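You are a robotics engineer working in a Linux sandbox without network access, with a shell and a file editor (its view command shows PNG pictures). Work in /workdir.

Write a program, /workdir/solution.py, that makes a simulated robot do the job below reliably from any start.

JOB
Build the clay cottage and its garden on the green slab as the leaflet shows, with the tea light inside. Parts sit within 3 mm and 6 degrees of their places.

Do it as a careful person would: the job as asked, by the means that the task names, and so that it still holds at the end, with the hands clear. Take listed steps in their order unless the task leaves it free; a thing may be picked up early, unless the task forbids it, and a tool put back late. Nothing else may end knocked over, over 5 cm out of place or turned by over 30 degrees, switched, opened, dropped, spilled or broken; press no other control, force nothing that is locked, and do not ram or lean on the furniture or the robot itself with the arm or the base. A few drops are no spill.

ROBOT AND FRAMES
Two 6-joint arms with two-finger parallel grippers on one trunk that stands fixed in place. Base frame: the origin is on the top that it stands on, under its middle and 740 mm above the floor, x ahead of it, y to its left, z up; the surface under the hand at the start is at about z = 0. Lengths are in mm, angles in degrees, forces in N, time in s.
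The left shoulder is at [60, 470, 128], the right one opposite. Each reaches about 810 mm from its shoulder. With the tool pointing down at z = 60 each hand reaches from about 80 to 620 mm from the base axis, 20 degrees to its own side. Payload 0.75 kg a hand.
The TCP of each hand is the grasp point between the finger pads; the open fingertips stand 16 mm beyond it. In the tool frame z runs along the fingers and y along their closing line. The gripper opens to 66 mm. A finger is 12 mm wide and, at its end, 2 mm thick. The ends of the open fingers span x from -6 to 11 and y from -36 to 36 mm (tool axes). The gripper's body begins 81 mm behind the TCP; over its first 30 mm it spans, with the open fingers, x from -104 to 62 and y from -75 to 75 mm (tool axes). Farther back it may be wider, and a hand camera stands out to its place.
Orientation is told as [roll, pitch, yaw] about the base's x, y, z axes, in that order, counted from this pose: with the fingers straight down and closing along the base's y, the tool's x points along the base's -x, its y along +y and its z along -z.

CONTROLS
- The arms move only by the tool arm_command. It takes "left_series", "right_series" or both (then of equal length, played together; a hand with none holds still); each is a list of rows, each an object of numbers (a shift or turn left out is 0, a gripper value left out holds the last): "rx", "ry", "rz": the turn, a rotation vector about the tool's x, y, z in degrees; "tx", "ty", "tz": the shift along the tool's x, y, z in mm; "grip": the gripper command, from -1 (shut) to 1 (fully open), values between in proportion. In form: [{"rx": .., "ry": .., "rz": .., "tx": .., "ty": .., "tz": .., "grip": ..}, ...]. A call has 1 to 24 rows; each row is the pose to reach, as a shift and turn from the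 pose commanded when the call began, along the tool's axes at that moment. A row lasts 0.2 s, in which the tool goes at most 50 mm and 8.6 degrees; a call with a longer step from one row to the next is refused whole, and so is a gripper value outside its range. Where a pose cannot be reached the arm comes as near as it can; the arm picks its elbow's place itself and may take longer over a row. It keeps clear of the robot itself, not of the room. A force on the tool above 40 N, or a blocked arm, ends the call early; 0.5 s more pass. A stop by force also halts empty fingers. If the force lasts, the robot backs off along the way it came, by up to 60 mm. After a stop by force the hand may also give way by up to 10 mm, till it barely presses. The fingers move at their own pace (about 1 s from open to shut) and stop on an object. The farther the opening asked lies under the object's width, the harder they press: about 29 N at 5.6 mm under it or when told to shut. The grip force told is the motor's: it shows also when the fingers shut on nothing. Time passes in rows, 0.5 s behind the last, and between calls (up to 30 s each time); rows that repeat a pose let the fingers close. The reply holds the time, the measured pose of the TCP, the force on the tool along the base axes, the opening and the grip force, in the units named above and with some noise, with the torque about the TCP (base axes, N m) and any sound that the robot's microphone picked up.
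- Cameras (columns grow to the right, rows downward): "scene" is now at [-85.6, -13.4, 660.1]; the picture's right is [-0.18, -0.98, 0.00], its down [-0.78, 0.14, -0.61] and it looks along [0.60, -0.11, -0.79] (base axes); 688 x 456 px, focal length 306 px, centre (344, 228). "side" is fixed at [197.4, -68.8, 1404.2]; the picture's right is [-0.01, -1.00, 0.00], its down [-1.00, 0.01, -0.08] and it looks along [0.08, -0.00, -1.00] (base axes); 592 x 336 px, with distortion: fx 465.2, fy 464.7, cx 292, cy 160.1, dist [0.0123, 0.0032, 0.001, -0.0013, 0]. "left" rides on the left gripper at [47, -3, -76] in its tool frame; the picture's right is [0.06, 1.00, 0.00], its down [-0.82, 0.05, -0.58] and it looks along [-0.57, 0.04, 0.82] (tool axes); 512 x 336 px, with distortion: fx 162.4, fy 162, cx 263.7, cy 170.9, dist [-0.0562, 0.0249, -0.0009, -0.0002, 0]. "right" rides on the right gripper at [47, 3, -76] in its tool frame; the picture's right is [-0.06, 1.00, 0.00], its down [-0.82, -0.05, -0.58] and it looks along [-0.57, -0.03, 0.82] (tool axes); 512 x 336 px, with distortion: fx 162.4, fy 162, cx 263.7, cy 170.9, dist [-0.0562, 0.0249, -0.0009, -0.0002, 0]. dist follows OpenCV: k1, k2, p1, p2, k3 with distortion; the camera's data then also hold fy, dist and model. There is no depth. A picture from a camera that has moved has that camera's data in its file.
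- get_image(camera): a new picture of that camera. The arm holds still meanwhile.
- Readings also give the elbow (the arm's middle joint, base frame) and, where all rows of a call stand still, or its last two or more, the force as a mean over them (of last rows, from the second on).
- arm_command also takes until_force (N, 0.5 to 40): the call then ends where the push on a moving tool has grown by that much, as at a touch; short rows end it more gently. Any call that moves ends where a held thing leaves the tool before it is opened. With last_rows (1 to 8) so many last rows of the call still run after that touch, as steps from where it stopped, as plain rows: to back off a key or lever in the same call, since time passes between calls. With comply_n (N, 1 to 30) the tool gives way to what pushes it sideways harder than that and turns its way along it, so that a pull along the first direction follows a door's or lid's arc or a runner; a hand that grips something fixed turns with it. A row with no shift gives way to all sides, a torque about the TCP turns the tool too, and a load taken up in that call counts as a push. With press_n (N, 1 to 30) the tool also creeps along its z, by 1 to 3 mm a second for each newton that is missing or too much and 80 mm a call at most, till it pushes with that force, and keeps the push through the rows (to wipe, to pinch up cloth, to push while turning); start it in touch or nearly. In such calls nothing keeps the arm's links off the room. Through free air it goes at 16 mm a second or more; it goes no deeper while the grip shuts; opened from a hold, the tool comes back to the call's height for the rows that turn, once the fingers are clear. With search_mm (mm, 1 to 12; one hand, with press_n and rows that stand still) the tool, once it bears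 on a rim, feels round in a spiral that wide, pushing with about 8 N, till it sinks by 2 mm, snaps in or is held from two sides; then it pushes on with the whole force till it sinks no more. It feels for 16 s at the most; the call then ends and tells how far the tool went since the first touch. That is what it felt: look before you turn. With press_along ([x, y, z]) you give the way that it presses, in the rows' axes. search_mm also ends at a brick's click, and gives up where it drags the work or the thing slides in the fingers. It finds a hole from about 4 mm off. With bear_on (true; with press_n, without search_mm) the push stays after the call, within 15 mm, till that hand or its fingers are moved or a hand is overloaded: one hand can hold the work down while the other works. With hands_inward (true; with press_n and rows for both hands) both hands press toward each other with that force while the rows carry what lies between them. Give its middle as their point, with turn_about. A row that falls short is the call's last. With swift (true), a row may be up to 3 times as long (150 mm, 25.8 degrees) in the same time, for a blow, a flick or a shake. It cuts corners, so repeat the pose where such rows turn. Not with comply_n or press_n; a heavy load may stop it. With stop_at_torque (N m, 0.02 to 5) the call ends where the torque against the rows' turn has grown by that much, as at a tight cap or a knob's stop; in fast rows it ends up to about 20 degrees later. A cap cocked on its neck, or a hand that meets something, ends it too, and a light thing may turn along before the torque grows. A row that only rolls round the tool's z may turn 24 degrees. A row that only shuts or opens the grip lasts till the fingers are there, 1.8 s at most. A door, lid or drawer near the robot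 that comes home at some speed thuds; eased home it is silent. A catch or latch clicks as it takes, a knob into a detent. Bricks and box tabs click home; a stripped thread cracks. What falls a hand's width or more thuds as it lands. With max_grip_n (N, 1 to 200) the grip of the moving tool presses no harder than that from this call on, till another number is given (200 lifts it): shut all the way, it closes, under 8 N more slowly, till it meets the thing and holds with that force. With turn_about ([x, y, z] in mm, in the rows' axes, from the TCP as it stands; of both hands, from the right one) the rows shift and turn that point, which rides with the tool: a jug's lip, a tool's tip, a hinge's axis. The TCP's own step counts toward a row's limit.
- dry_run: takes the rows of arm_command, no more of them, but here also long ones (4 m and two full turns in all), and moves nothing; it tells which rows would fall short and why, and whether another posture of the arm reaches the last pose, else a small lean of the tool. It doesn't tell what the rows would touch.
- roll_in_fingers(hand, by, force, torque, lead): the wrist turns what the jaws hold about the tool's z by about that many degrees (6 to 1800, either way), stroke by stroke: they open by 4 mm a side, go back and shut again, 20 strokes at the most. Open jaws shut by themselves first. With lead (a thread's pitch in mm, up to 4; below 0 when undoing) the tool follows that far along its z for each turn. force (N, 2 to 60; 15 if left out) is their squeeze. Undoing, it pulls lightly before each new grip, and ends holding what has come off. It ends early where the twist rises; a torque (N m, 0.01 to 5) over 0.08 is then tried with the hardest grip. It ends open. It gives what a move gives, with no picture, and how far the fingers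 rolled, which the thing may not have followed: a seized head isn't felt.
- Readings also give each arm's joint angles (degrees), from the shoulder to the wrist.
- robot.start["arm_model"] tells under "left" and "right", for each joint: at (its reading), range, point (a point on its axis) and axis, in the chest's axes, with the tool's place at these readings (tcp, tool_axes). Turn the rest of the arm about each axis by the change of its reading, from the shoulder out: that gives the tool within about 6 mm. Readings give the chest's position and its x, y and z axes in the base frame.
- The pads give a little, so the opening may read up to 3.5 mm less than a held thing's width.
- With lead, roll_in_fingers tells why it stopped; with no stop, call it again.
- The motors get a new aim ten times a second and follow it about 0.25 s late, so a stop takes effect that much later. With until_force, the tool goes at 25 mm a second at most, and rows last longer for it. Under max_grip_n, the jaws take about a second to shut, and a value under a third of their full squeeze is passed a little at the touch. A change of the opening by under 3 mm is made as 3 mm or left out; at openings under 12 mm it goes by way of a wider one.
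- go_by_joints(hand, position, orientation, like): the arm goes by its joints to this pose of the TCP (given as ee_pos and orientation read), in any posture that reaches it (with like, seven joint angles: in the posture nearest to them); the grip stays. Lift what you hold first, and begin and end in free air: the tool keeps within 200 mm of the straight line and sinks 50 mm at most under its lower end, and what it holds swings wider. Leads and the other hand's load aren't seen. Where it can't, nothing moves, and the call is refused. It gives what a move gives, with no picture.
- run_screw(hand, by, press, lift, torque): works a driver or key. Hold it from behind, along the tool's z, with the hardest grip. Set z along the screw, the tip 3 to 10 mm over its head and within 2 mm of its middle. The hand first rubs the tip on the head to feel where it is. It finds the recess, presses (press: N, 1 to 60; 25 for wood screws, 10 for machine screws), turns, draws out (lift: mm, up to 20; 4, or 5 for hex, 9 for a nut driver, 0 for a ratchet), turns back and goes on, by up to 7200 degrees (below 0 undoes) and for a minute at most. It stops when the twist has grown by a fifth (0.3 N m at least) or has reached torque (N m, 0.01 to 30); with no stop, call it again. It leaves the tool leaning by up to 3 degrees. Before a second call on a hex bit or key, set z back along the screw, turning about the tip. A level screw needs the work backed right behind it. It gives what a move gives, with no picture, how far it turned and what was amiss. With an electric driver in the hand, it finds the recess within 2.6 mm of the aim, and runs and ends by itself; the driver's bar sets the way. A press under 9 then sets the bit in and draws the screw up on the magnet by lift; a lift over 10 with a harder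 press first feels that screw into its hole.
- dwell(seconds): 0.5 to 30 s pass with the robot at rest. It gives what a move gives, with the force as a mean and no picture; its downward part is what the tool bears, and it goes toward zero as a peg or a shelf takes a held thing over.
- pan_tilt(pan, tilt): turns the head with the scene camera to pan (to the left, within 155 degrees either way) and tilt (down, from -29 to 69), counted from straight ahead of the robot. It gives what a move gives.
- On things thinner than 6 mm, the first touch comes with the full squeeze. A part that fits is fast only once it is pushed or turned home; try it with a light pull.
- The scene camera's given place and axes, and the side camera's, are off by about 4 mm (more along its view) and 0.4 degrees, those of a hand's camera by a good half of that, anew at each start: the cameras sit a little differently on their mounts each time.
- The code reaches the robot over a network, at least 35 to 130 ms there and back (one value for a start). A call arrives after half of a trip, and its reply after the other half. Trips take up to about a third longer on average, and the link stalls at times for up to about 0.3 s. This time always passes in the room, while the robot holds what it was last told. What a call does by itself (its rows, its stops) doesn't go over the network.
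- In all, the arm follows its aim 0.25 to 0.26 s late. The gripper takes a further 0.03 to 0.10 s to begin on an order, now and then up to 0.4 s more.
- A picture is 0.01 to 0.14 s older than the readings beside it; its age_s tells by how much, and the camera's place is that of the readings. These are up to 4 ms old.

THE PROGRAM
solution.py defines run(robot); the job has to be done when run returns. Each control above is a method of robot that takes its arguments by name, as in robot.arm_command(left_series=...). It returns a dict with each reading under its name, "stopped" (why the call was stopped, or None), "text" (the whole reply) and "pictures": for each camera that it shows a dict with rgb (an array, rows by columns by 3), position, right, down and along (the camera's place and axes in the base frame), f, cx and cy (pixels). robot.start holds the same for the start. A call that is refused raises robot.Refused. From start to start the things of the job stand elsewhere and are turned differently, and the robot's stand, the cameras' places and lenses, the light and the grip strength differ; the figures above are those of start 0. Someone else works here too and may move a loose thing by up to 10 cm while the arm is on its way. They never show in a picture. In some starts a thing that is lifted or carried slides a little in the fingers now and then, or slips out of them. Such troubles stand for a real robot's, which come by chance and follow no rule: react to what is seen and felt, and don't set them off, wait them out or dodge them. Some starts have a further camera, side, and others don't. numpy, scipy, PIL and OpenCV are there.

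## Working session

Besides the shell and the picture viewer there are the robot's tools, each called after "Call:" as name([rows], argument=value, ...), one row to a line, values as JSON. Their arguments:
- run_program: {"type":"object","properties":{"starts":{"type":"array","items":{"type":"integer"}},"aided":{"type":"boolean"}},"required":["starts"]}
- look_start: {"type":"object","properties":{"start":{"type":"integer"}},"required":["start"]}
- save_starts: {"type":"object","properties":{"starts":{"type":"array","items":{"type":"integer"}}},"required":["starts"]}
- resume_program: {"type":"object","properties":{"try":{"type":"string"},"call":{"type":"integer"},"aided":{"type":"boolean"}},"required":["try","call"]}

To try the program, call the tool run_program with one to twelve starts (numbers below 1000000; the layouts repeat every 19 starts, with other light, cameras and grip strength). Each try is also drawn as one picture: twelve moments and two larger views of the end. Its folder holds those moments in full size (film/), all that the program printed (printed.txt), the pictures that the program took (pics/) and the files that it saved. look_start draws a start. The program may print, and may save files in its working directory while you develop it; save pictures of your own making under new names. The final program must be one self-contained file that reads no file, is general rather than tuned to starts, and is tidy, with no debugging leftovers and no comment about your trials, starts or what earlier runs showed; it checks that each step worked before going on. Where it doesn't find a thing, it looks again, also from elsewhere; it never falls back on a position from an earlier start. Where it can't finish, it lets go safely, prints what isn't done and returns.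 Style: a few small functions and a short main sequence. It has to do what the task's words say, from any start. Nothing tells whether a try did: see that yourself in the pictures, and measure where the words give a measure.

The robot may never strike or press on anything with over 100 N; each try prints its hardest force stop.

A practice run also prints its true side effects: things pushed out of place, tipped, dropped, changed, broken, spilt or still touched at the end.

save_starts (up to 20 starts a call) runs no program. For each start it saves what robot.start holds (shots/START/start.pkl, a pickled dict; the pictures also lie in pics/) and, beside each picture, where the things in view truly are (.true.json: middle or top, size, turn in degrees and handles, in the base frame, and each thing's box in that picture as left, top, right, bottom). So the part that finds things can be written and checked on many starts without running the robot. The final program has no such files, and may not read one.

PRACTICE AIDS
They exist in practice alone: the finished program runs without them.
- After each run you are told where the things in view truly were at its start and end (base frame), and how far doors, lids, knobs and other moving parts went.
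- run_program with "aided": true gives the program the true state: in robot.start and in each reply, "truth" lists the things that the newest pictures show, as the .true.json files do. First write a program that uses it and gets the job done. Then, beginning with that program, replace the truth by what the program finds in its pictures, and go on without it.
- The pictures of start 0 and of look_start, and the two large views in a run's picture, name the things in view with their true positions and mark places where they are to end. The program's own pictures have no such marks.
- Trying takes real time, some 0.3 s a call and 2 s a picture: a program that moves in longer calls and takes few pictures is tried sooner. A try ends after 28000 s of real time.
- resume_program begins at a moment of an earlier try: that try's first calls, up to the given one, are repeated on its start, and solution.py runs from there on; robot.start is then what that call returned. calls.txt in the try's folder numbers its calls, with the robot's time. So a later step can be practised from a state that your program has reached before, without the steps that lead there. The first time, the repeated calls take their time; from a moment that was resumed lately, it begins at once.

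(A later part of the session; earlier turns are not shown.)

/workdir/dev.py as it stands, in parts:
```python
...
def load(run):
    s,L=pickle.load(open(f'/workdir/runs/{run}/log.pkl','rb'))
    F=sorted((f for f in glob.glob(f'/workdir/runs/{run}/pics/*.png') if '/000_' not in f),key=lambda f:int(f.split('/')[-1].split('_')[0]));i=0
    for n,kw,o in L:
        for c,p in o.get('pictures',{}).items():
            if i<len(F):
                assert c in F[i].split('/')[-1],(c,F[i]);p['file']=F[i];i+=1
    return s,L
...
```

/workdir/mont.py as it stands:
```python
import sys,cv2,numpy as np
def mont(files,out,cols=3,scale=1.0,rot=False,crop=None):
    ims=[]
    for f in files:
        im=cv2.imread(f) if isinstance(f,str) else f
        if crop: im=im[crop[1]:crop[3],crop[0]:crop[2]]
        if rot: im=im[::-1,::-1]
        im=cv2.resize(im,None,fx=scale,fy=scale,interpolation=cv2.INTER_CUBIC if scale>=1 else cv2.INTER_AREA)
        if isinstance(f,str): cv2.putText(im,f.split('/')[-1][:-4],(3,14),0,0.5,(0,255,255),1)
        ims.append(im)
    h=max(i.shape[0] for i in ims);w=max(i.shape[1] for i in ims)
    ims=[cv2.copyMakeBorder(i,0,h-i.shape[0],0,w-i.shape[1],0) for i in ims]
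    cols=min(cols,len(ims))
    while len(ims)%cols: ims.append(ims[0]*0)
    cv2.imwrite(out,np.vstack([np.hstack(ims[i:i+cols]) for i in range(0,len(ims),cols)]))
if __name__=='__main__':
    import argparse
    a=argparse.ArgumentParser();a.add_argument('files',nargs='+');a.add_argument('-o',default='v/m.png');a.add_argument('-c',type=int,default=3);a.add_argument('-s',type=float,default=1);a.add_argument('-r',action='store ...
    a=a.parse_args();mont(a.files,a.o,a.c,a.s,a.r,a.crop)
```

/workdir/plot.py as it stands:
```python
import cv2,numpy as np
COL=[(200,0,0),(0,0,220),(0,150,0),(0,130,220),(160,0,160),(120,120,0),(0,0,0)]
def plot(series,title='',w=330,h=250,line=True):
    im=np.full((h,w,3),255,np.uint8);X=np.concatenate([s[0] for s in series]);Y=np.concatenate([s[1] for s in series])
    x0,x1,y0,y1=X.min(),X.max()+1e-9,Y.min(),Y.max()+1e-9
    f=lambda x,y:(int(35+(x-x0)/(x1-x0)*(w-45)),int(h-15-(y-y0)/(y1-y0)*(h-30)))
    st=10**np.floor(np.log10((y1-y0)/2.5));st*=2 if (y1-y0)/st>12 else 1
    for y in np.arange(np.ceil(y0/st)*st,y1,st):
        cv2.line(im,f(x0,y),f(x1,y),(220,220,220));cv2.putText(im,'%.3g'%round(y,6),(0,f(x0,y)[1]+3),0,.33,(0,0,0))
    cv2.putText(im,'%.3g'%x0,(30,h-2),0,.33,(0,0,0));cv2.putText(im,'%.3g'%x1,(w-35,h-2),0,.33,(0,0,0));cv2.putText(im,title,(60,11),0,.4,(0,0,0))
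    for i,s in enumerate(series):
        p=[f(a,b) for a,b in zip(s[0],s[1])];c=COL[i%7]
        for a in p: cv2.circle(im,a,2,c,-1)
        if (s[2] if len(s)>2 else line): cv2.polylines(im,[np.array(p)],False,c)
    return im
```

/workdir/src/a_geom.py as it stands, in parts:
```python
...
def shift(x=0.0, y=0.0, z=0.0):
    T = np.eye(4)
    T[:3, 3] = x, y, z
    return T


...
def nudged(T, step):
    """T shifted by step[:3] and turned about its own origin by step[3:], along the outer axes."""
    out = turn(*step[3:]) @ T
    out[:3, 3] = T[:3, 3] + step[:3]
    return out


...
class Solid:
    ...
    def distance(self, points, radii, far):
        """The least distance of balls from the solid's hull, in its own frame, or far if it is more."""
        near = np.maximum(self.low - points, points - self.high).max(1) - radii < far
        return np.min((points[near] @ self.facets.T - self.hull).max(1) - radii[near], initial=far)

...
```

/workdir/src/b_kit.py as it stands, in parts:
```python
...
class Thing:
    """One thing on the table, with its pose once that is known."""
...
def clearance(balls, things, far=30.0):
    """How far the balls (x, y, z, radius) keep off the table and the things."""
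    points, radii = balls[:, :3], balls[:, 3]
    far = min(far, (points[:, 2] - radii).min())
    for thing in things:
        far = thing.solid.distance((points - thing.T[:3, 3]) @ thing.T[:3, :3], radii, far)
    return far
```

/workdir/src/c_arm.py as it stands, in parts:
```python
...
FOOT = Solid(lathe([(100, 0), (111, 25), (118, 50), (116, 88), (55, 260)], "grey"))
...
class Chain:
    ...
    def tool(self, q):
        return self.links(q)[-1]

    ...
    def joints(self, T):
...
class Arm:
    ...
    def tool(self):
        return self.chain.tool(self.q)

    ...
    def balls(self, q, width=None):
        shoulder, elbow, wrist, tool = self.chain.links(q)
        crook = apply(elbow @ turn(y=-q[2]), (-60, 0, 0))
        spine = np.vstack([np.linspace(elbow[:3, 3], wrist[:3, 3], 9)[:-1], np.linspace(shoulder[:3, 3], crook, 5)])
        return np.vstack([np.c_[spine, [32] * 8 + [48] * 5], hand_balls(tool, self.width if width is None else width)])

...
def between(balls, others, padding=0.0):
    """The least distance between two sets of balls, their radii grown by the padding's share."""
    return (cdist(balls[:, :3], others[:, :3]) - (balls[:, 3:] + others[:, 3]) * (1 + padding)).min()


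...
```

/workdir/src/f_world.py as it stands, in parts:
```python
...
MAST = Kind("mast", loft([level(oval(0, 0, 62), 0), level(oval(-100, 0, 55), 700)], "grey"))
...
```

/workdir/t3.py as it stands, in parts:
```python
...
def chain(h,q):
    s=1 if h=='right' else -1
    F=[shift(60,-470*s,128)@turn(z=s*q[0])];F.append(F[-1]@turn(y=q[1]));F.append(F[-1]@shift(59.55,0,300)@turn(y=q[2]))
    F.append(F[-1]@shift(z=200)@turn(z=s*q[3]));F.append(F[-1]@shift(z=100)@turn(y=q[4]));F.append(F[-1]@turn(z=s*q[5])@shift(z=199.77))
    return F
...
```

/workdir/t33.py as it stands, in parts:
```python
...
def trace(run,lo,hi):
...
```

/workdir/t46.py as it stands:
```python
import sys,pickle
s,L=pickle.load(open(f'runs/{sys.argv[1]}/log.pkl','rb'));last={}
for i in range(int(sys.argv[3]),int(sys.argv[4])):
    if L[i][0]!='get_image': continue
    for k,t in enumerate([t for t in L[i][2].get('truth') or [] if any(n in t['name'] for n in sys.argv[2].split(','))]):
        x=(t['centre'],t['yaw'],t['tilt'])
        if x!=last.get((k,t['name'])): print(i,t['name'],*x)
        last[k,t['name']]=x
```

```bash
cd /workdir && cat nv.py sh.py ev.py dev.py; python ev.py 019_start61 019_start41 019_start47 019_start55 2>&1 | tail; cut -c1-220 runs/019_start46/notes.txt | sed -n '20,90p'
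```

```text
"""nv.py run [from-pattern [to-pattern]] : compact notes"""
import sys,re
L=open(f'/workdir/runs/{sys.argv[1]}/notes.txt').read().split('\n');out=[]
for l in L:
    l=re.sub(r' doubt \([^)]*\)','',l)
    if '-c' not in sys.argv: l=re.sub(r' corr \([^)]*\)','',l)
    l=re.sub(r'(\(|(?<=\d) )(-?\d+\.\d\d)(?=[ )])',lambda m:m[1]+'%g'%(round(float(m[2]),1)+0),l) if 'gauge' in l or 'shut' in l else l
    out.append(l)
a,b=(int(x) for x in sys.argv[2:4])
print('\n'.join(l for l in out if l[:1]=='[' and a<=int(l[1:l.index(']')])<=b))
"""sh.py run snap[,snap..] [half-size px] [scale] [raw]: overlays"""
from dev import *
run=sys.argv[1];h=int(sys.argv[3]) if len(sys.argv)>3 else 60;sc=int(sys.argv[4]) if len(sys.argv)>4 else 4;mode=sys.argv[5] if len(sys.argv)>5 else 'o';ims=[]
for i in sys.argv[2].split(','):
    i,_,sel=i.partition(':');B,V,x=restore(run,int(i));th=B.table.things()
    if x:
        same=[t for t in th if t.kind is x.kind]
        if same: th.remove(min(same,key=lambda t:apart(t.T,x.T)[0]))
        th.append(x)
    if sel: V=[V[int(c)] for c in sel]
    for m in mode:
        for v in V:
            c=v.project(x.middle)[0].round() if x else None
            ims.append(overlay(v,th if m=='o' else [],sc,np.r_[c-h,c+h] if h else None))
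mont(ims,'v/m.png',max(1,1560//ims[0].shape[1]))
"""ev.py run..: end state against the seats (aided runs)"""
from dev import *
def evaluate(th):
    W=Table();W.slab.T=[t for t in th if t.kind is SLAB][0].T;out=[];th=list(th)
    for seat in sum(W.steps,[]):
        if seat.kind is ROOF: W.parts[5].T=seat.T
        if seat.kind is TRUNK: W.parts[6].T=seat.T
        c=[t for t in th if t.kind is seat.kind]
        if not c: out.append(seat.kind.name[:2]+':?');continue
        t=min(c,key=lambda t:apart(t.T,seat.T)[0]);d,a=apart(t.twin(seat.T),t.T);a=max(a,t.tilt)
        if d<20: th.remove(t)
        out.append('%s:%.1f/%d%s'%(seat.kind.name[:2],d,a,'!!' if d>2.6 or a>5 else ''))
    return ' '.join(out)
if __name__=='__main__':
  for r in sys.argv[1:]:
    r=r.split('/')[-1];s,L=pickle.load(open(f'runs/{r}/log.pkl','rb'));last={};first=[t for t in s['truth'] if 'slab' in t['name']][0]
    for n,kw,o in L:
        now={}
        for t in o.get('truth') or []: now.setdefault(t['name'],[]).append(t)
        if n=='get_image':
            for k,v in now.items(): last[k]=v+[u for u in last.get(k,[]) if all(np.linalg.norm(np.subtract(u['centre'],w['centre']))>12 for w in v)][:(3 if 'toad' in k else 2 if 'gable' in k else 1)-len(v)]
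    sl=[v[0] for k,v in last.items() if 'slab' in k][0]
    print(r,evaluate(true_things(sum(last.values(),[]))),'| slab moved',np.subtract(sl['centre'],first['centre'])[:2],sl['yaw']-first['yaw'],'calls',len(L))
import glob,pickle,json,time,sys
_LOG=[];VERBOSE=False
def note(*a):
    if VERBOSE: print(*[round(x,2) if isinstance(x,float) else x for x in a])
def snap(*a): pass
for _f in sorted(glob.glob('/workdir/src/[a-y]_*.py')): exec(compile(open(_f).read(),_f,'exec'))
np.set_printoptions(precision=2,suppress=True,linewidth=200)
NAMES={'garden slab':SLAB,'tea light':LIGHT,'back wall':BACK,'doorway wall':FRONT,'clay door':DOOR,'gable':GABLE,'roof':ROOF,'chimney':CHIMNEY,'trunk':TRUNK,'crown':CROWN,'fence':FENCE,'toadstool':TOADSTOOL,'board':BOARD}
def true_things(tr):
    out=[]
    for t in tr:
        k=[v for n,v in NAMES.items() if n in t['name']]
        if not k: continue
        k=k[0];th=Thing(k,shift(*t['centre'])@turn(z=t['yaw'] if k is not BOARD else -90)@shift(*-k.solid.middle));th.tilt=t['tilt'];out.append(th)
        if k is BOARD: out.pop()
        if k is DOOR:
            c=np.array(t['centre'])+[115,-230,0];out+=[Thing(BOARD,shift(c[0],c[1],9)@turn(z=-90)),Thing(RACK,shift(c[0],c[1]+230,27)@turn(z=-90)),Thing(BLOCK,shift(c[0]-10,c[1]-355,27)@turn(z=-90))]
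            out[-1].tilt=out[-2].tilt=out[-3].tilt=0
    return out
class Fake:
    Refused=KeyError
    def __init__(s,n): s.start=pickle.load(open(f'/workdir/shots/{n}/start.pkl','rb'))
def shot_truth(n): return true_things(json.load(open(glob.glob(f'/workdir/shots/{n}/pics/*scene.true.json')[0]))['things'])
import os
from mont import mont
from plot import plot
def load(run):
    s,L=pickle.load(open(f'/workdir/runs/{run}/log.pkl','rb'))
    F=sorted((f for f in glob.glob(f'/workdir/runs/{run}/pics/*.png') if '/000_' not in f),key=lambda f:int(f.split('/')[-1].split('_')[0]));i=0
    for n,kw,o in L:
        for c,p in o.get('pictures',{}).items():
            if i<len(F):
                assert c in F[i].split('/')[-1],(c,F[i]);p['file']=F[i];i+=1
    return s,L
def withrgb(p): return dict(p,rgb=cv2.imread(p['file'])[...,::-1].copy())
def run_views(run):
    s,L=load(run);r=type('R',(),dict(start=s,Refused=KeyError));A={h:Arm(r,h) for h in('left','right')};V=[]
    for n,kw,o in L:
        if 'left_ee_pos' in o:
            for a in A.values(): a.read(o)
        if n=='get_image':
            c=kw['camera'];p=withrgb(o['pictures'][c])
            if c=='scene': v=View(p,camera_pose(p))
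            else: a=A[c];v=View(p,a.tool@a.lens);v.mask_fingers(a.lens,a.width,3);v.q=a.q
            v.cam=c;v.truth=o.get('truth');v.pic=p;V.append(v)
    return A,V
def overlay(v,things,sc=2,box=None,others=(),col=(255,0,255)):
    im=v.image.astype(np.uint8)[...,::-1].copy();im[cv2.morphologyEx(v.mask,cv2.MORPH_GRADIENT,np.ones((2,2)))>0]=(255,255,0)
    im=cv2.resize(im,None,fx=sc,fy=sc,interpolation=cv2.INTER_CUBIC)
    for t in things:
        for u in v.edges(t,list(things)+list(others),3/sc).pixels: cv2.circle(im,tuple(int(round(x)) for x in (u+.5)*sc-.5),0,col,-1)
    if box is not None:
        m=300*sc;im=cv2.copyMakeBorder(im,m,m,m,m,0);b=(np.clip(box,-290,900)*sc).astype(int)+m;im=im[b[1]:b[3],b[0]:b[2]]
    return np.ascontiguousarray(im[::-1,::-1]) if v.size[0]==512 else im
def cal_views(run):
    A,V=run_views(run);th=true_things(V[0].truth);E,VT,TT=pickle.load(open(f'/workdir/runs/{run}/cal.pkl','rb'))
    for a,e in zip(A.values(),E): a.chain=Chain(a.chain.side,e)
    for t,T in zip(th+V,TT+VT): t.T=T
    for v in V[1:]: v.mask[3:-3,3:-3]=0;v.mask_fingers(A[v.cam].lens,66,0)
    return A,V,th
KINDS={k.name:k for k in (SLAB,RACK,BLOCK,BOARD,*GRASPS)}
@functools.cache
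def _loaded(run): return load(run)+(pickle.load(open(f'/workdir/runs/{run}/snap.pkl','rb')),)
def restore(run,i):
    """builder, views and extra thing of a snapshot"""
    s,L,S=_loaded(run);S=S[i];B=Builder(type('R',(),dict(start=s,Refused=KeyError)));W=B.table
    for t,(n,T) in zip(W.stands+[W.board]+W.parts,S['things']): t.T=T
    for a,(e,q,w,h,hold) in zip(B.arms,S['arms']): a.chain=Chain(a.chain.side,e);a.q=a.target=a.aim=q;a.width=w;a.held=None if h is None else W.parts[h];a.hold=hold
    V=[]
    for m,T,balls,q in S['views']:
        o=L[m[0]][2];v=View(withrgb(o['pictures'][m[1]]),T,balls,B.lookout.woods[m[1]]);v.q=q;v.cam=m[1];v.truth=o.get('truth');v.meta=m
        if m[1]!='scene': v.mask_fingers(*m[2:])
        V.append(v)
    return B,V,S['extra'] and Thing(KINDS[S['extra'][0]],S['extra'][1])
019_start61 do:0.4/0 te:0.8/0 do:1.0/0 ba:1.0/0 ga:1.1/0 ga:1.3/0 ro:1.6/0 ch:2.2/0 tr:0.3/0 cr:1.3/0 fe:0.3/0 to:1.2/0 to:1.0/0 to:0.9/0 | slab moved [0. 0.] 0.0 calls 917
019_start41 do:0.1/0 te:0.8/0 do:0.6/0 ba:1.0/0 ga:1.6/0 ga:1.2/0 ro:1.0/0 ch:0.7/0 tr:0.2/0 cr:1.1/0 fe:0.4/0 to:1.3/0 to:1.2/0 to:1.3/0 | slab moved [0. 0.] 0.0 calls 769
019_start47 do:0.7/0 te:1.1/0 do:0.6/0 ba:0.3/0 ga:1.6/0 ga:1.4/0 ro:1.1/0 ch:1.0/0 tr:0.7/0 cr:1.0/0 fe:0.7/0 to:1.0/0 to:0.8/0 to:1.0/0 | slab moved [ 0. -1.] 0.0 calls 851
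019_start55 do:0.8/0 te:0.8/0 do:0.5/0 ba:0.5/0 ga:1.9/0 ga:1.5/0 ro:1.6/0 ch:1.2/1 tr:0.5/0 cr:1.5/0 fe:1.0/0 to:1.0/0 to:0.8/0 to:1.7/0 | slab moved [0. 0.] 0.0 calls 751
[77] spot toadstool (195.4 -211.7 9.1) 71.00 0.69 (5.4 8.9 7.2 7 4.1 -7.6 -8 -8.3 -7.5 -7.4 -6.5)
[77] spot toadstool (194.9 -139.9 9.1) 71.00 0.61 (5.4 7 4.1 5.1 4.9 -7.6 -8 -8.3 -7.5 -7.4 -6.5) #2
[78] refresh sl87 ra86 bl89 ba67 do64 ga66 ga64 do69 ro82 tr67 fe58 cr86 te73 ch63 to62 to69 to60 #3
[78] ==== FILL door
[85] locate door (253.3 230.5 44.5) 0.70 0.59 from (254 231.3 42) #4
[85] route left 30 (0 0 41) seat
[91] recheck (-0.3 0.3 -1.4 0.1 0 0.1) 0.77 #5
[94] at grasp (-0.82 0.06 0.19 -0.2 -0.19 -0.3)
[95] shut 7.00 (-0.78 -0.03 0.05 -0.24 -0.18 -0.05)
[103] stand merit (0.86 0.9) (0.23 0.06 -0.04)
[103] gauge slip (0.2 -0.3 1.2 0 0.8 0) merit 0.72 off (2.2 2.3 33.4 0.6 0.7 0.2) corr (-0.11 -0.11 0.01 0.03 -0.01 0.01) doubt (0.05 0.22 0.11 0.39 0 0) #6
[109] over gate 16
[111] stand merit (0.86 0.91) (-0.19 0.04 -0.01)
[111] gauge slip (0.3 0 -2.3 0 -1.7 0) merit 0.73 off (0 1.8 27.4 0.5 -1.8 -0.1) corr (0 -0.15 -0.34 -0.02 0 0) doubt (0.05 0.21 0.11 0.39 0 0) #7
[112] at (0.8 3.1 16.9)
[115] stand merit (0.85 0.92) (-0.1 -0.12 -0.02)
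[115] gauge slip (-0.4 -0.1 -0.2 0 -3.2 0) merit 0.70 off (0.9 0.3 9.1 0 -3 0.2) corr (-0.12 -0.03 -0.3 -0.03 -0.01 -0.02) doubt (0.05 0.22 0.12 0.44 0 0) #8
[115] at (-1.2 0.3 9.9)
[116] over gate 5
[118] stand merit (0.85 0.92) (0.13 0.08 -0.03)
[118] gauge slip (-0.1 0 1.2 0 1.5 0) merit 0.63 off (2 0.5 7.9 0.2 1.7 -0.1) corr (-0.29 -0.26 -0.09 -0.03 0.01 -0.03) doubt (0.06 0.24 0.14 0.46 0 0) #9
[119] at (0.7 0.3 1)
[121] stand merit (0.85 0.91) (0.07 -0.09 0.03)
[121] gauge slip (1.7 -0.1 -1.3 0 2.5 0) merit 0.64 off (-0.5 0.3 1.2 0.2 2.3 -0.2) corr (-0.17 0.02 -0.34 -0.03 -0.04 -0.04) doubt (0.06 0.57 0.16 0.67 0.01 0) #10
[121] at (1.1 0.1 1.6)
[124] stand merit (0.85 0.92) (-0.06 0.08 0)
[124] gauge slip (-1.9 0 0.4 0 -4.1 0) merit 0.67 off (3 0.5 7 0.4 -2 -0.2) corr (-0.07 -0.07 -0.07 -0.01 -0.01 -0.02) doubt (0.05 0.2 0.11 0.51 0.01 0) #11
[124] at (1.5 0.2 7.6)
[127] stand merit (0.85 0.92) (-0.12 0.01 0.02)
[127] gauge slip (0.06 0.03 0.74 0 0.86 0) merit 0.69 off (6.8 0.6 5.8 0.9 -2.4 -0.3) corr (0.01 -0.11 -0.08 -0.01 -0.02 -0.03) doubt (0.06 0.27 0.16 0.49 0.01 0.01) #12
[127] at (5 -0.1 6.4)
[130] stand merit (0.85 0.92) (0.05 0.01 0)
[130] gauge slip (-0.04 -0.04 -0.12 0 -0.03 0) merit 0.68 off (8.1 0.5 5.8 1.4 -3.6 -0.3) corr (-0.08 -0.07 -0.13 -0.05 -0.02 -0.03) doubt (0.06 0.24 0.14 0.47 0 0.01) #13
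[130] at (5.5 -0.5 6.6)
[134] inspect 0.31 (-7.7 1.7 6.5 1.5 4.7 5.7) #14
[141] locate door (433.7 -36.2 30.5) 85.96 0.39 from (429.5 -62.5 46.4) #15
[141] TROUBLE the door is not where it was seen
[149] refresh sl85 ra86 bl89 ba67 do64 ga66 ga64 ro82 tr67 fe58 cr87 te74 ch64 to63 to68 to61
[149] spot door (-7 25.2 4) 90.00 0.54 (-0.4 12 3.3 13.5 -2.4 -16 -11.9) #16
[149] ==== FILL door
[156] locate door (20.9 8.2 40.2) 89.98 0.35 from (-7 25.2 4) #17
[156] TROUBLE the door is not where it was seen
[160] refresh sl85 ra86 bl89 ba67 do64 ga66 ga64 ro82 tr66 fe58 cr86 te74 ch62 to63 to69 to60
[160] spot door (437.3 -37.3 33) 90.00 0.58 (-0.6 12.1 12.5 2.9 0 -15.9 -11.6) #18
[160] ==== FILL door
[167] locate door (435.6 -36 33.9) 90.43 0.35 from (437.3 -37.3 33) #19
[167] TROUBLE the door is not where it was seen
[170] refresh sl85 ra86 bl89 ba67 do64 ga66 ga64 ro82 tr67 fe58 cr87 te73 ch62 to63 to69 to61
[170] spot door None None None (0.3 12 1.1 14.1 2.6 -16.2 -11.8) #20
[170] ==== FILL door
[178] spot door None None None (8 7.6 -2.9 0 -8.3)
[178] spot door None None None (2.2 -11.8 -12.3 -12.1 0 -26.3)
[186] spot door None None None (0 0)
[186] spot door None None None (20.2 4.3 -3.5 -29.9 -28.9 0 -3.2)
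[194] spot door None None None (0 0)
[194] spot door None None None (0 0)
[201] spot door (145.6 -451.3 4) 90.00 0.51 (0 0 0 9.7 0 0 0)
[208] locate door (131.1 -418.4 6.2) 90.09 0.39 from (145.6 -451.3 4) #21
[208] TROUBLE no grasp brings the door to its place
[211] refresh sl85 ra86 bl89 ba67 do64 ga66 ga64 do23 ro82 tr67 fe58 cr87 te73 ch62 to63 to69 to60
[211] spot door (12.8 -29.4 27) 0.00 0.46 (0.4 10.5 12.3 3.3 3 -16 -11.6) #22
[211] ==== FILL door
[220] locate door (21.1 -15.2 47.1) 91.65 0.31 from (12.8 -29.4 27) #23
[220] TROUBLE the door is not where it was seen
[224] refresh sl85 ra86 bl89 ba67 do64 ga65 ga64 ro82 tr67 fe58 cr86 te74 ch65 to63 to69 to60
[224] spot door (17 20.9 4) 90.00 0.45 (0.9 12 3.7 13.9 4 -16.1 -11.8) #24
[224] ==== FILL door
[233] locate door (31.5 9.1 42.5) 90.99 0.39 from (17 20.9 4) #25
[233] TROUBLE the door is not where it was seen
[237] refresh sl85 ra86 bl89 ba67 do64 ga65 ga64 ro82 tr66 fe58 cr87 te74 ch62 to63 to68 to60
[237] spot door None None None (0.4 12.2 3.2 14 -1.7 -16.1 -11.7) #26
```

View /workdir/runs/019_start46/film.png

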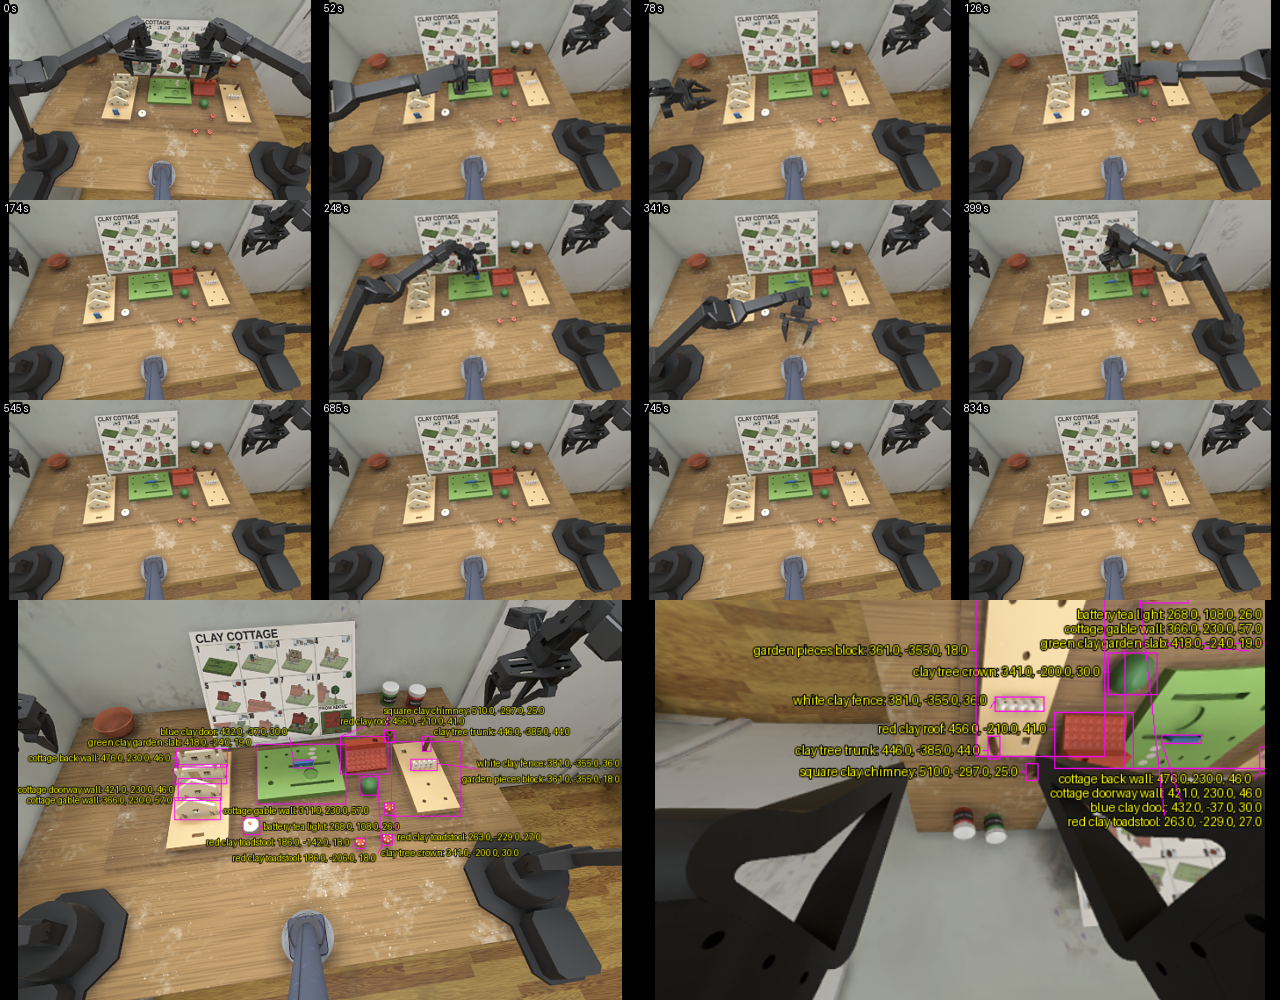

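```bash
cd /workdir && cat t33.py; python t33.py 019_start46 104 132; python sh.py 019_start46 9,10,11,12 45 4 o
```

```text
from dev import *
def trace(run,lo,hi):
    s,L=pickle.load(open(f'runs/{run}/log.pkl','rb'));r=type('R',(),dict(start=s,Refused=KeyError));A={h:Arm(r,h) for h in('left','right')};out=[]
    for i,(n,kw,o) in enumerate(L):
        if n=='go_by_joints' and 'refused' not in o: a=A[kw['hand']];a.aim=np.delete(kw['like'],2)
        for h,a in A.items():
            if n=='arm_command' and h+'_series' in kw and 'tx' in kw[h+'_series'][-1]:
                row=kw[h+'_series'][-1];old=a.aim;q0=a.q
                a.aim=a.nominal.joints(a.nominal.tool(a.aim)@nudged(np.eye(4),np.array([row[k] for k in ("tx","ty","tz","rx","ry","rz")])));a.read(o)
                if lo<=i<=hi: out.append((i,h,len(kw[h+'_series']),old,a.aim,q0,a.q,a))
            elif 'left_ee_pos' in o: a.read(o)
    return out
if __name__=='__main__':
  for i,h,n,old,aim,q0,q,a in trace(sys.argv[1],int(sys.argv[2]),int(sys.argv[3])):
    print(i,h[0],n,'daim',aim-old,'dq',q-q0,'aim-q',aim-q,'pos',a.nominal.tool(q)[:3,3])
  print(q)
104 l 3 daim [ 0.1   0.46 -0.98 -0.02  0.46  0.26] dq [-0.06 -0.01 -0.82  0.21  0.83  0.08] aim-q [ 0.02 -1.86 -0.67  0.23 -0.16  0.03] pos [433.6 -64.3  95. ]
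105 l 3 daim [ 0.07 -0.07  1.06 -0.11 -0.5  -0.24] dq [-0.    0.04 -0.14 -0.02  0.09  0.04] aim-q [ 0.09 -1.97  0.53  0.14 -0.75 -0.26] pos [433.7 -64.4  95.3]
106 l 3 daim [ 0.01 -0.46  0.18  0.11 -0.14 -0.08] dq [ 0.04 -0.25  0.45 -0.17 -0.37 -0.05] aim-q [ 0.06 -2.18  0.25  0.41 -0.52 -0.29] pos [433.8 -64.1  95.4]
107 l 3 daim [-0.02  1.91  0.15  0.08 -0.14 -0.05] dq [-0.03  0.19  0.75  0.4  -0.52 -0.64] aim-q [ 0.06 -0.46 -0.34  0.09 -0.13  0.3 ] pos [432.9 -63.8  89.4]
108 l 3 daim [ 0.02 -1.36 -1.13 -0.39  0.55  0.37] dq [-0.   -0.13 -1.37 -0.49  0.92  0.52] aim-q [ 0.08 -1.69 -0.1   0.19 -0.5   0.15] pos [434.5 -64.4  98.2]
111 l 13 daim [ 0.59  3.72 -3.11 -1.69  1.73  1.42] dq [ 0.33  2.47 -3.14 -1.14  1.38  1.21] aim-q [ 0.35 -0.44 -0.07 -0.36 -0.16  0.36] pos [435.8 -67.8  87.8]
112 l 21 daim [-0.22 -1.93  0.99  0.37 -0.46 -0.33] dq [ 0.26  0.09  1.1  -0.47 -0.48  0.46] aim-q [-0.14 -2.47 -0.17  0.48 -0.14 -0.43] pos [433.2 -66.9  79.5]
115 l 5 daim [ 1.02  6.26 -9.86 -3.57  6.81  3.54] dq [  0.86   4.75 -10.08  -3.34   7.14   3.08] aim-q [ 0.03 -0.95  0.05  0.25 -0.47  0.03] pos [432.6 -70.8  78.8]
118 l 8 daim [-0.68 -4.3   7.45  2.06 -5.3  -2.52] dq [-0.52 -2.91  7.51  2.12 -5.59 -2.59] aim-q [-0.13 -2.35 -0.01  0.19 -0.17  0.1 ] pos [433.2 -68.5  72.2]
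121 l 4 daim [ 0.07  0.05  0.32  0.1  -0.53 -0.36] dq [ 0.07 -0.08 -0.76 -0.05  0.44  0.27] aim-q [-0.13 -2.22  1.08  0.34 -1.14 -0.53] pos [433.2 -69.8  77.5]
124 l 7 daim [ 0.02 -0.14  1.15  0.25 -1.31 -0.44] dq [ 0.04 -0.83  2.13  0.81 -2.36 -0.94] aim-q [-0.14 -1.53  0.1  -0.22 -0.09 -0.03] pos [433.  -72.   76.8]
127 l 8 daim [-0.19 -1.67  4.08  1.08 -3.38 -1.62] dq [-0.02 -1.4   3.11  0.76 -2.76 -1.13] aim-q [-0.31 -1.8   1.07  0.11 -0.71 -0.52] pos [432.8 -72.1  76.6]
131 l 7 daim [-1.16 -6.19  3.8   0.37  2.14 -0.95] dq [-1.18 -5.58  4.39  0.24  1.7  -0.87] aim-q [-0.12 -2.43  0.04  0.26 -0.03 -0.07] pos [433.  -51.5 105.6]
[ 48.16  46.04  47.57  23.17  62.86 -47.29]
```

View /workdir/v/m.png

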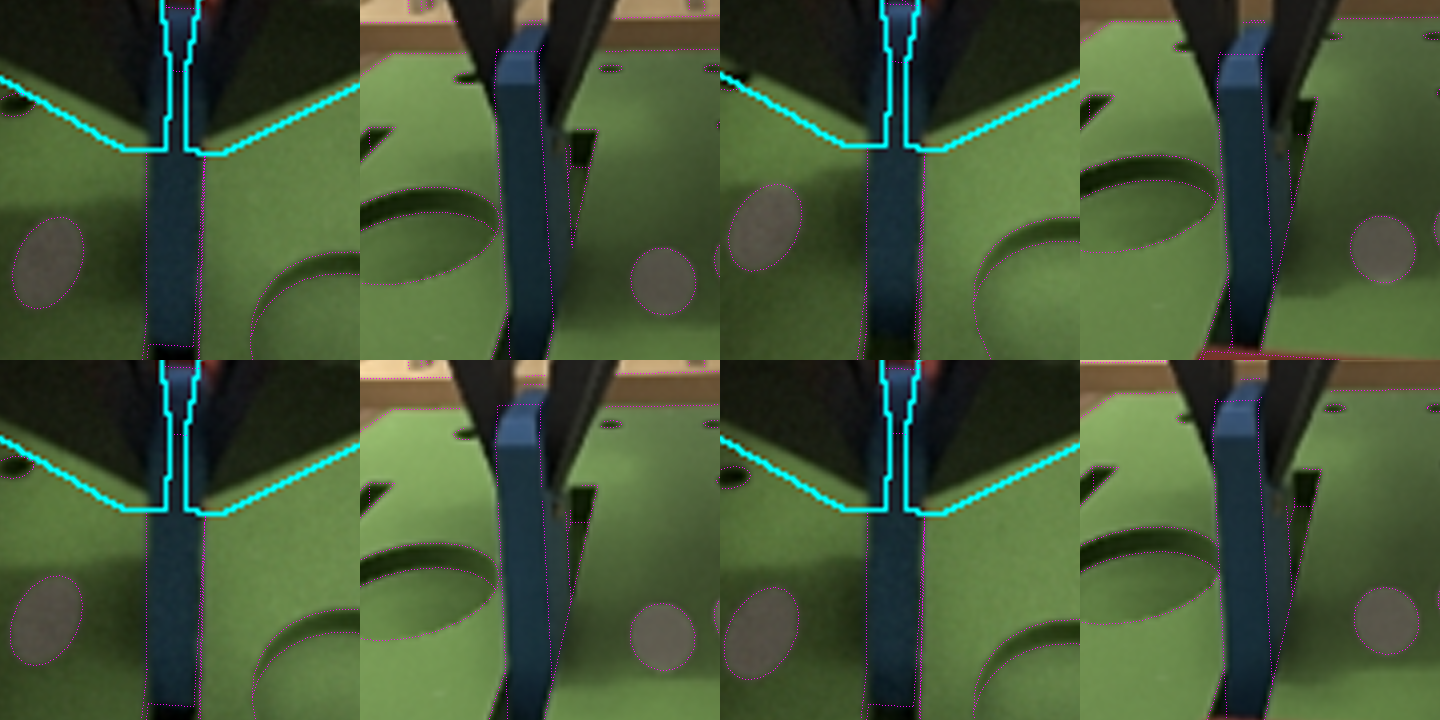

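```bash
cd /workdir && grep -n "TROUBLE\|TEXT\|FILL\|route\|no plain\|REFUSED" runs/019_start61/notes.txt | cut -c1-330; echo; grep -n -B14 -A12 "TROUBLE" runs/019_start47/notes.txt | sed 's/doubt ([^)]*)//; s/corr ([^)]*)//' | cut -c1-200 | grep -v "stand merit"
```

```text
23:[79] ==== FILL tea light
25:[85] route right 0 (0 0 13) seat
29:[95] no plain way left (5 -20.3 104.9 -0.2 85.2 -0.1) (85.8 59.5 34 -58.2 100.8 98.7) 30.00 30.00
44:[122] ==== FILL door
46:[129] route left 15 (0 0 41) seat
71:[173] ==== FILL back wall
73:[180] route left 15 (0 0 47) seat
91:[214] ==== FILL doorway wall
93:[220] route left 15 (9 0 51) seat
97:[228] TEXT stopped in row 8 (left hand): the held thing left the tool; the commanded pose is now the measured one | stopped in row 8 (left hand): the held thing left the tool; the commanded pose is now the measured one
98:[229] TROUBLE the left arm didn't get there (stopped in row 8 (left hand): the held thing left the tool; the commanded pose is now the measured one)
101:[235] ==== FILL doorway wall
103:[241] route left 30 (9 0 51) seat
128:[284] ==== FILL gable
130:[291] route left 60 (0 0 66) seat
155:[339] ==== FILL gable
157:[345] route left 15 (0 0 66) seat
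182:[386] ==== FILL roof
184:[393] route right 15 (0 0 53) seat
209:[435] ==== FILL chimney
211:[442] route right 30 (0 0 22) seat
243:[488] ==== FILL trunk
245:[495] route right 30 (0 0 37) seat
263:[531] ==== FILL crown
265:[538] route right 40 (0 0 19) seat
283:[574] ==== FILL fence
285:[581] route right 40 (-14 0 30) > left 50 (-14 0 30) seat
307:[634] ==== FILL toadstool
309:[641] route right 65 (-3 0 28) seat left 30 (0 0 26) seat
327:[679] ==== FILL toadstool
329:[686] route left -15 (0 0 26) seat
347:[723] ==== FILL toadstool
349:[730] route right 15 (0 0 26) seat right 65 (-3 0 28) seat
351:[734] TEXT None | right hand out of reach, approached as far as the arm can: row 7 (row 7: the arm would meet the robot's body; short by 6.0 mm and 0.0 degrees)
352:[735] TROUBLE the right arm didn't get there (out of reach)
354:[741] ==== FILL toadstool
356:[748] route right 30 (0 0 26) seat right 65 (-3 0 28) seat
374:[786] ==== FILL toadstool
376:[792] route right 65 (-3 0 28) seat
394:[829] ==== FILL toadstool
396:[836] route right 30 (0 0 26) seat
398:[840] TEXT None | right hand out of reach, approached as far as the arm can: row 5 (row 5: the arm would meet the robot's body; short by 7.0 mm and 0.0 degrees)
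399:[841] TROUBLE the right arm didn't get there (out of reach)
401:[848] ==== FILL toadstool
403:[855] route right -15 (0 0 26) seat

338-[697] over gate 12
340-[699] gauge slip (0.34 -0.09 -0.83 0.07 0.29 -0.08) merit 0.68 off (-1.8 2.1 16.1 0 0 0)   #123
341-[700] at (0.6 0.3 9.8)
343-[703] gauge slip (-1.5 1.4 -0.4 -1.3 0.8 2.7) merit 0.59 off (-0.3 1.5 11.7 3.5 -0.2 0)   #124
344-[703] at (-0.4 0 11.7)
345-[704] over gate 12
347-[706] gauge slip (0.12 0.04 -0.26 -0.44 0.39 0.05) merit 0.72 off (-2 1.6 16.1 0.3 0.4 0)   #125
348-[707] at (0.2 -0.9 9.5)
350-[710] gauge slip (-1.5 2 -1.5 -1.3 3.3 3.9) merit 0.50 off (-1.2 -0.4 11.8 3.8 1.7 0)   #126
351-[710] at (-0.6 -1.9 11.8)
352:[710] TROUBLE the toadstool has shifted in the fingers
353-[718] refresh sl83 ra94 bl91 ba28 do57 ga36 ga36 do45 ro80 tr45 fe55 cr68 te45 ch35 to64 to36 to52 #127
354-[718] ==== FILL toadstool
355-[718] route right 77 (0 0 23) > left 120 (0 0 9) > right 40 (0 0 26) seat
356-[725] gauge slip (0.2 -0.4 0.1 1.1 0.3 -0.2) merit 0.70 off None   #128
357-[728] recheck (-0.14 0.39 0.42 0.05 -0.45 -0.45) 0.73 #129
358-[731] at grasp (0.38 -0.32 0.11 0.27 -0.04 -0.05)
359-[732] shut 6.70 (0.41 -0.22 -0.09 0.27 0.04 0.02)
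360-[743] gauge slip (0.7 0.7 0.7 0.6 1.4 0) merit 0.57 off None   #130
361-[747] recheck (0.2 -1.6 -1 -0.9 -0.1 0.9) 0.76 #131
362-[749] at grasp (-0.21 0.58 0.12 -0.2 -0.18 0.01)
363-[750] shut 22.10 (0.45 0.05 0.55 -0.18 0.09 -0.02)
```

```bash
cd /workdir && cat > t48.py <<'E'
from dev import *
from t33 import trace
run='019_start61';s,L=pickle.load(open(f'runs/{run}/log.pkl','rb'))
for c in (734,840):
  for i,h,n,old,aim,q0,q,a in trace(run,c,c):
    print(i,L[i][2]['text'])
    for k,row in enumerate(L[i][1][h+'_series']):
        T=a.nominal.tool(old)@nudged(np.eye(4),np.array([row[k] for k in ("tx","ty","tz","rx","ry","rz")]));q=a.nominal.joints(T)
        b=a.balls(q);f,u,hd=np.split(b,(8,13))
        if 2<k<10: print(k+1,T[:3,3],q,'foot %.0f upper %.0f mast %.0f'%(FOOT.distance(hd[:,:3]-a.chain.stand[:3,3]*(1,1,0),hd[:,3],300),between(hd,u),clearance(b+(0,0,500,0),[Thing(MAST,shift(z=500))],300)),'w',a.width)
E
python t48.py; python nv.py 019_start61 222 241 | cut -c1-200; python t46.py 019_start61 doorway 226 236
```

```text
734 right hand out of reach, approached as far as the arm can: row 7 (row 7: the arm would meet the robot's body; short by 6.0 mm and 0.0 degrees)
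4 [ 198.72 -389.07   57.52] [ 41.36 -19.37 146.2   -9.83  64.96 140.8 ] foot 4 upper 68 mast 300 w 65.8
5 [ 198.74 -390.64   51.56] [ 41.14 -18.51 146.96 -10.15  63.46 141.08] foot 3 upper 66 mast 300 w 65.8
6 [ 198.7  -392.25   45.6 ] [ 40.92 -17.61 147.71 -10.49  61.94 141.38] foot 0 upper 64 mast 300 w 65.8
7 [ 198.67 -393.54   40.83] [ 40.74 -16.85 148.29 -10.77  60.7  141.64] foot -1 upper 63 mast 300 w 65.8
8 [ 198.61 -394.2    38.46] [ 40.65 -16.47 148.58 -10.91  60.07 141.77] foot -2 upper 63 mast 300 w 65.8
9 [ 198.61 -394.2    38.46] [ 40.65 -16.47 148.58 -10.91  60.07 141.77] foot -2 upper 63 mast 300 w 65.8
840 right hand out of reach, approached as far as the arm can: row 5 (row 5: the arm would meet the robot's body; short by 7.0 mm and 0.0 degrees)
4 [ 199.31 -433.37   52.43] [ 31.54  -8.47 142.58 -12.5   74.41 159.21] foot -2 upper 67 mast 300 w 65.8
5 [ 197.51 -436.27   46.18] [ 31.1   -7.78 143.58 -12.75  72.84 159.31] foot -4 upper 64 mast 300 w 65.8
6 [ 196.11 -438.58   41.17] [ 30.73  -7.18 144.35 -12.98  71.55 159.41] foot -6 upper 63 mast 300 w 65.8
7 [ 195.36 -439.74   38.68] [ 30.55  -6.87 144.74 -13.09  70.91 159.46] foot -7 upper 61 mast 300 w 65.8
8 [ 195.36 -439.74   38.68] [ 30.55  -6.87 144.74 -13.09  70.91 159.46] foot -7 upper 61 mast 300 w 65.8
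[226] recheck (-0.01 0.06 -0.14 0.08 -0.02 0.03) 0.86 #31
[227] at grasp (0.4 0.28 -0.41 0.1 0.37 0.23)
[228] shut 7.40 (-0.1 -0.3 1.3 0.1 -0.1 -0.2)
[228] TEXT stopped in row 8 (left hand): the held thing left the tool; the commanded pose is now the measured one | stopped in row 8 (left hand): the held thing left the tool; the commanded pose is no
[229] TROUBLE the left arm didn't get there (stopped in row 8 (left hand): the held thing left the tool; the commanded pose is now the measured one)
[235] refresh sl90 ra90 bl92 ba68 ga68 ga67 do68 ro81 tr68 fe59 cr87 te74 ch68 to63 to63 to60
[235] spot doorway wall (423.7 227.7 46) 0.00 0.71 (-8.4 -8.5 0.1 -10.3 5.4 75.7 -56.8) #32
[235] ==== FILL doorway wall
[241] locate doorway wall (423.3 227.5 46.4) 0.20 0.59 from (423.7 227.7 46) #33
[241] route left 30 (9 0 51) seat
234 cottage doorway wall [421.0, 229.0, 46.0] -90.0 0
```

```bash
cd /workdir; tail -qn1 runs/019_*/notes.txt | cut -c1-200; cat ins.py; python ins.py '.' runs/019_*
```

```text
[769] real 1808.54 cpu 199.55 rss 270 arm_command (404 1186.3) go_by_joints (32 24) pan_tilt (1 0.93) get_image (261 265) dwell (71 69.4)
[315] real 1155.52 cpu 327.57 rss 252 arm_command (153 565.2) go_by_joints (13 11.1) pan_tilt (1 1.1) get_image (89 124) dwell (59 58.8)
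[851] real 2061.47 cpu 215.18 rss 287 arm_command (466 1414) go_by_joints (32 22.2) pan_tilt (1 0.92) get_image (280 277.7) dwell (72 69.9)
[751] real 1752.78 cpu 192.96 rss 250 arm_command (398 1150.7) go_by_joints (30 24.6) pan_tilt (1 0.91) get_image (254 270) dwell (68 66.4)
[917] real 2122.46 cpu 248.00 rss 260 arm_command (503 1418.5) go_by_joints (37 25.7) pan_tilt (1 0.83) get_image (295 301) dwell (81 74.5)
"""ins.py kind run..: insertion traces"""
import sys,re
for r in sys.argv[2:]:
    r=r.split('/')[-1];k=None;o=''
    for l in open(f'runs/{r}/notes.txt'):
        if '==== FILL' in l: k=l.split('FILL ')[1].strip()
        if not k or not re.fullmatch(sys.argv[1],k): continue
        if '] route' in l: o+='\n'+r[9:]+' '+k[:5]+' '+re.sub(r' \(.*?\)| seat| route','',l.strip()).replace('right ','r').replace('left ','l')+':'
        if 'over gate' in l: o+=' G'+l.split()[-1]
        if '] at (' in l: o+=' '+','.join('%g'%round(float(x),1 if i==2 else 0) for i,x in enumerate(l[l.index('(')+1:l.index(')')].split())).replace('-0,','0,')
        if 'inspect' in l: o+=' I('+' '.join(l[l.index('(')+1:].split()[:3])+')'
        if 'TROUBLE' in l: o+=' !!'+l.split('TROUBLE')[1].strip()
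    print(o.strip())
```

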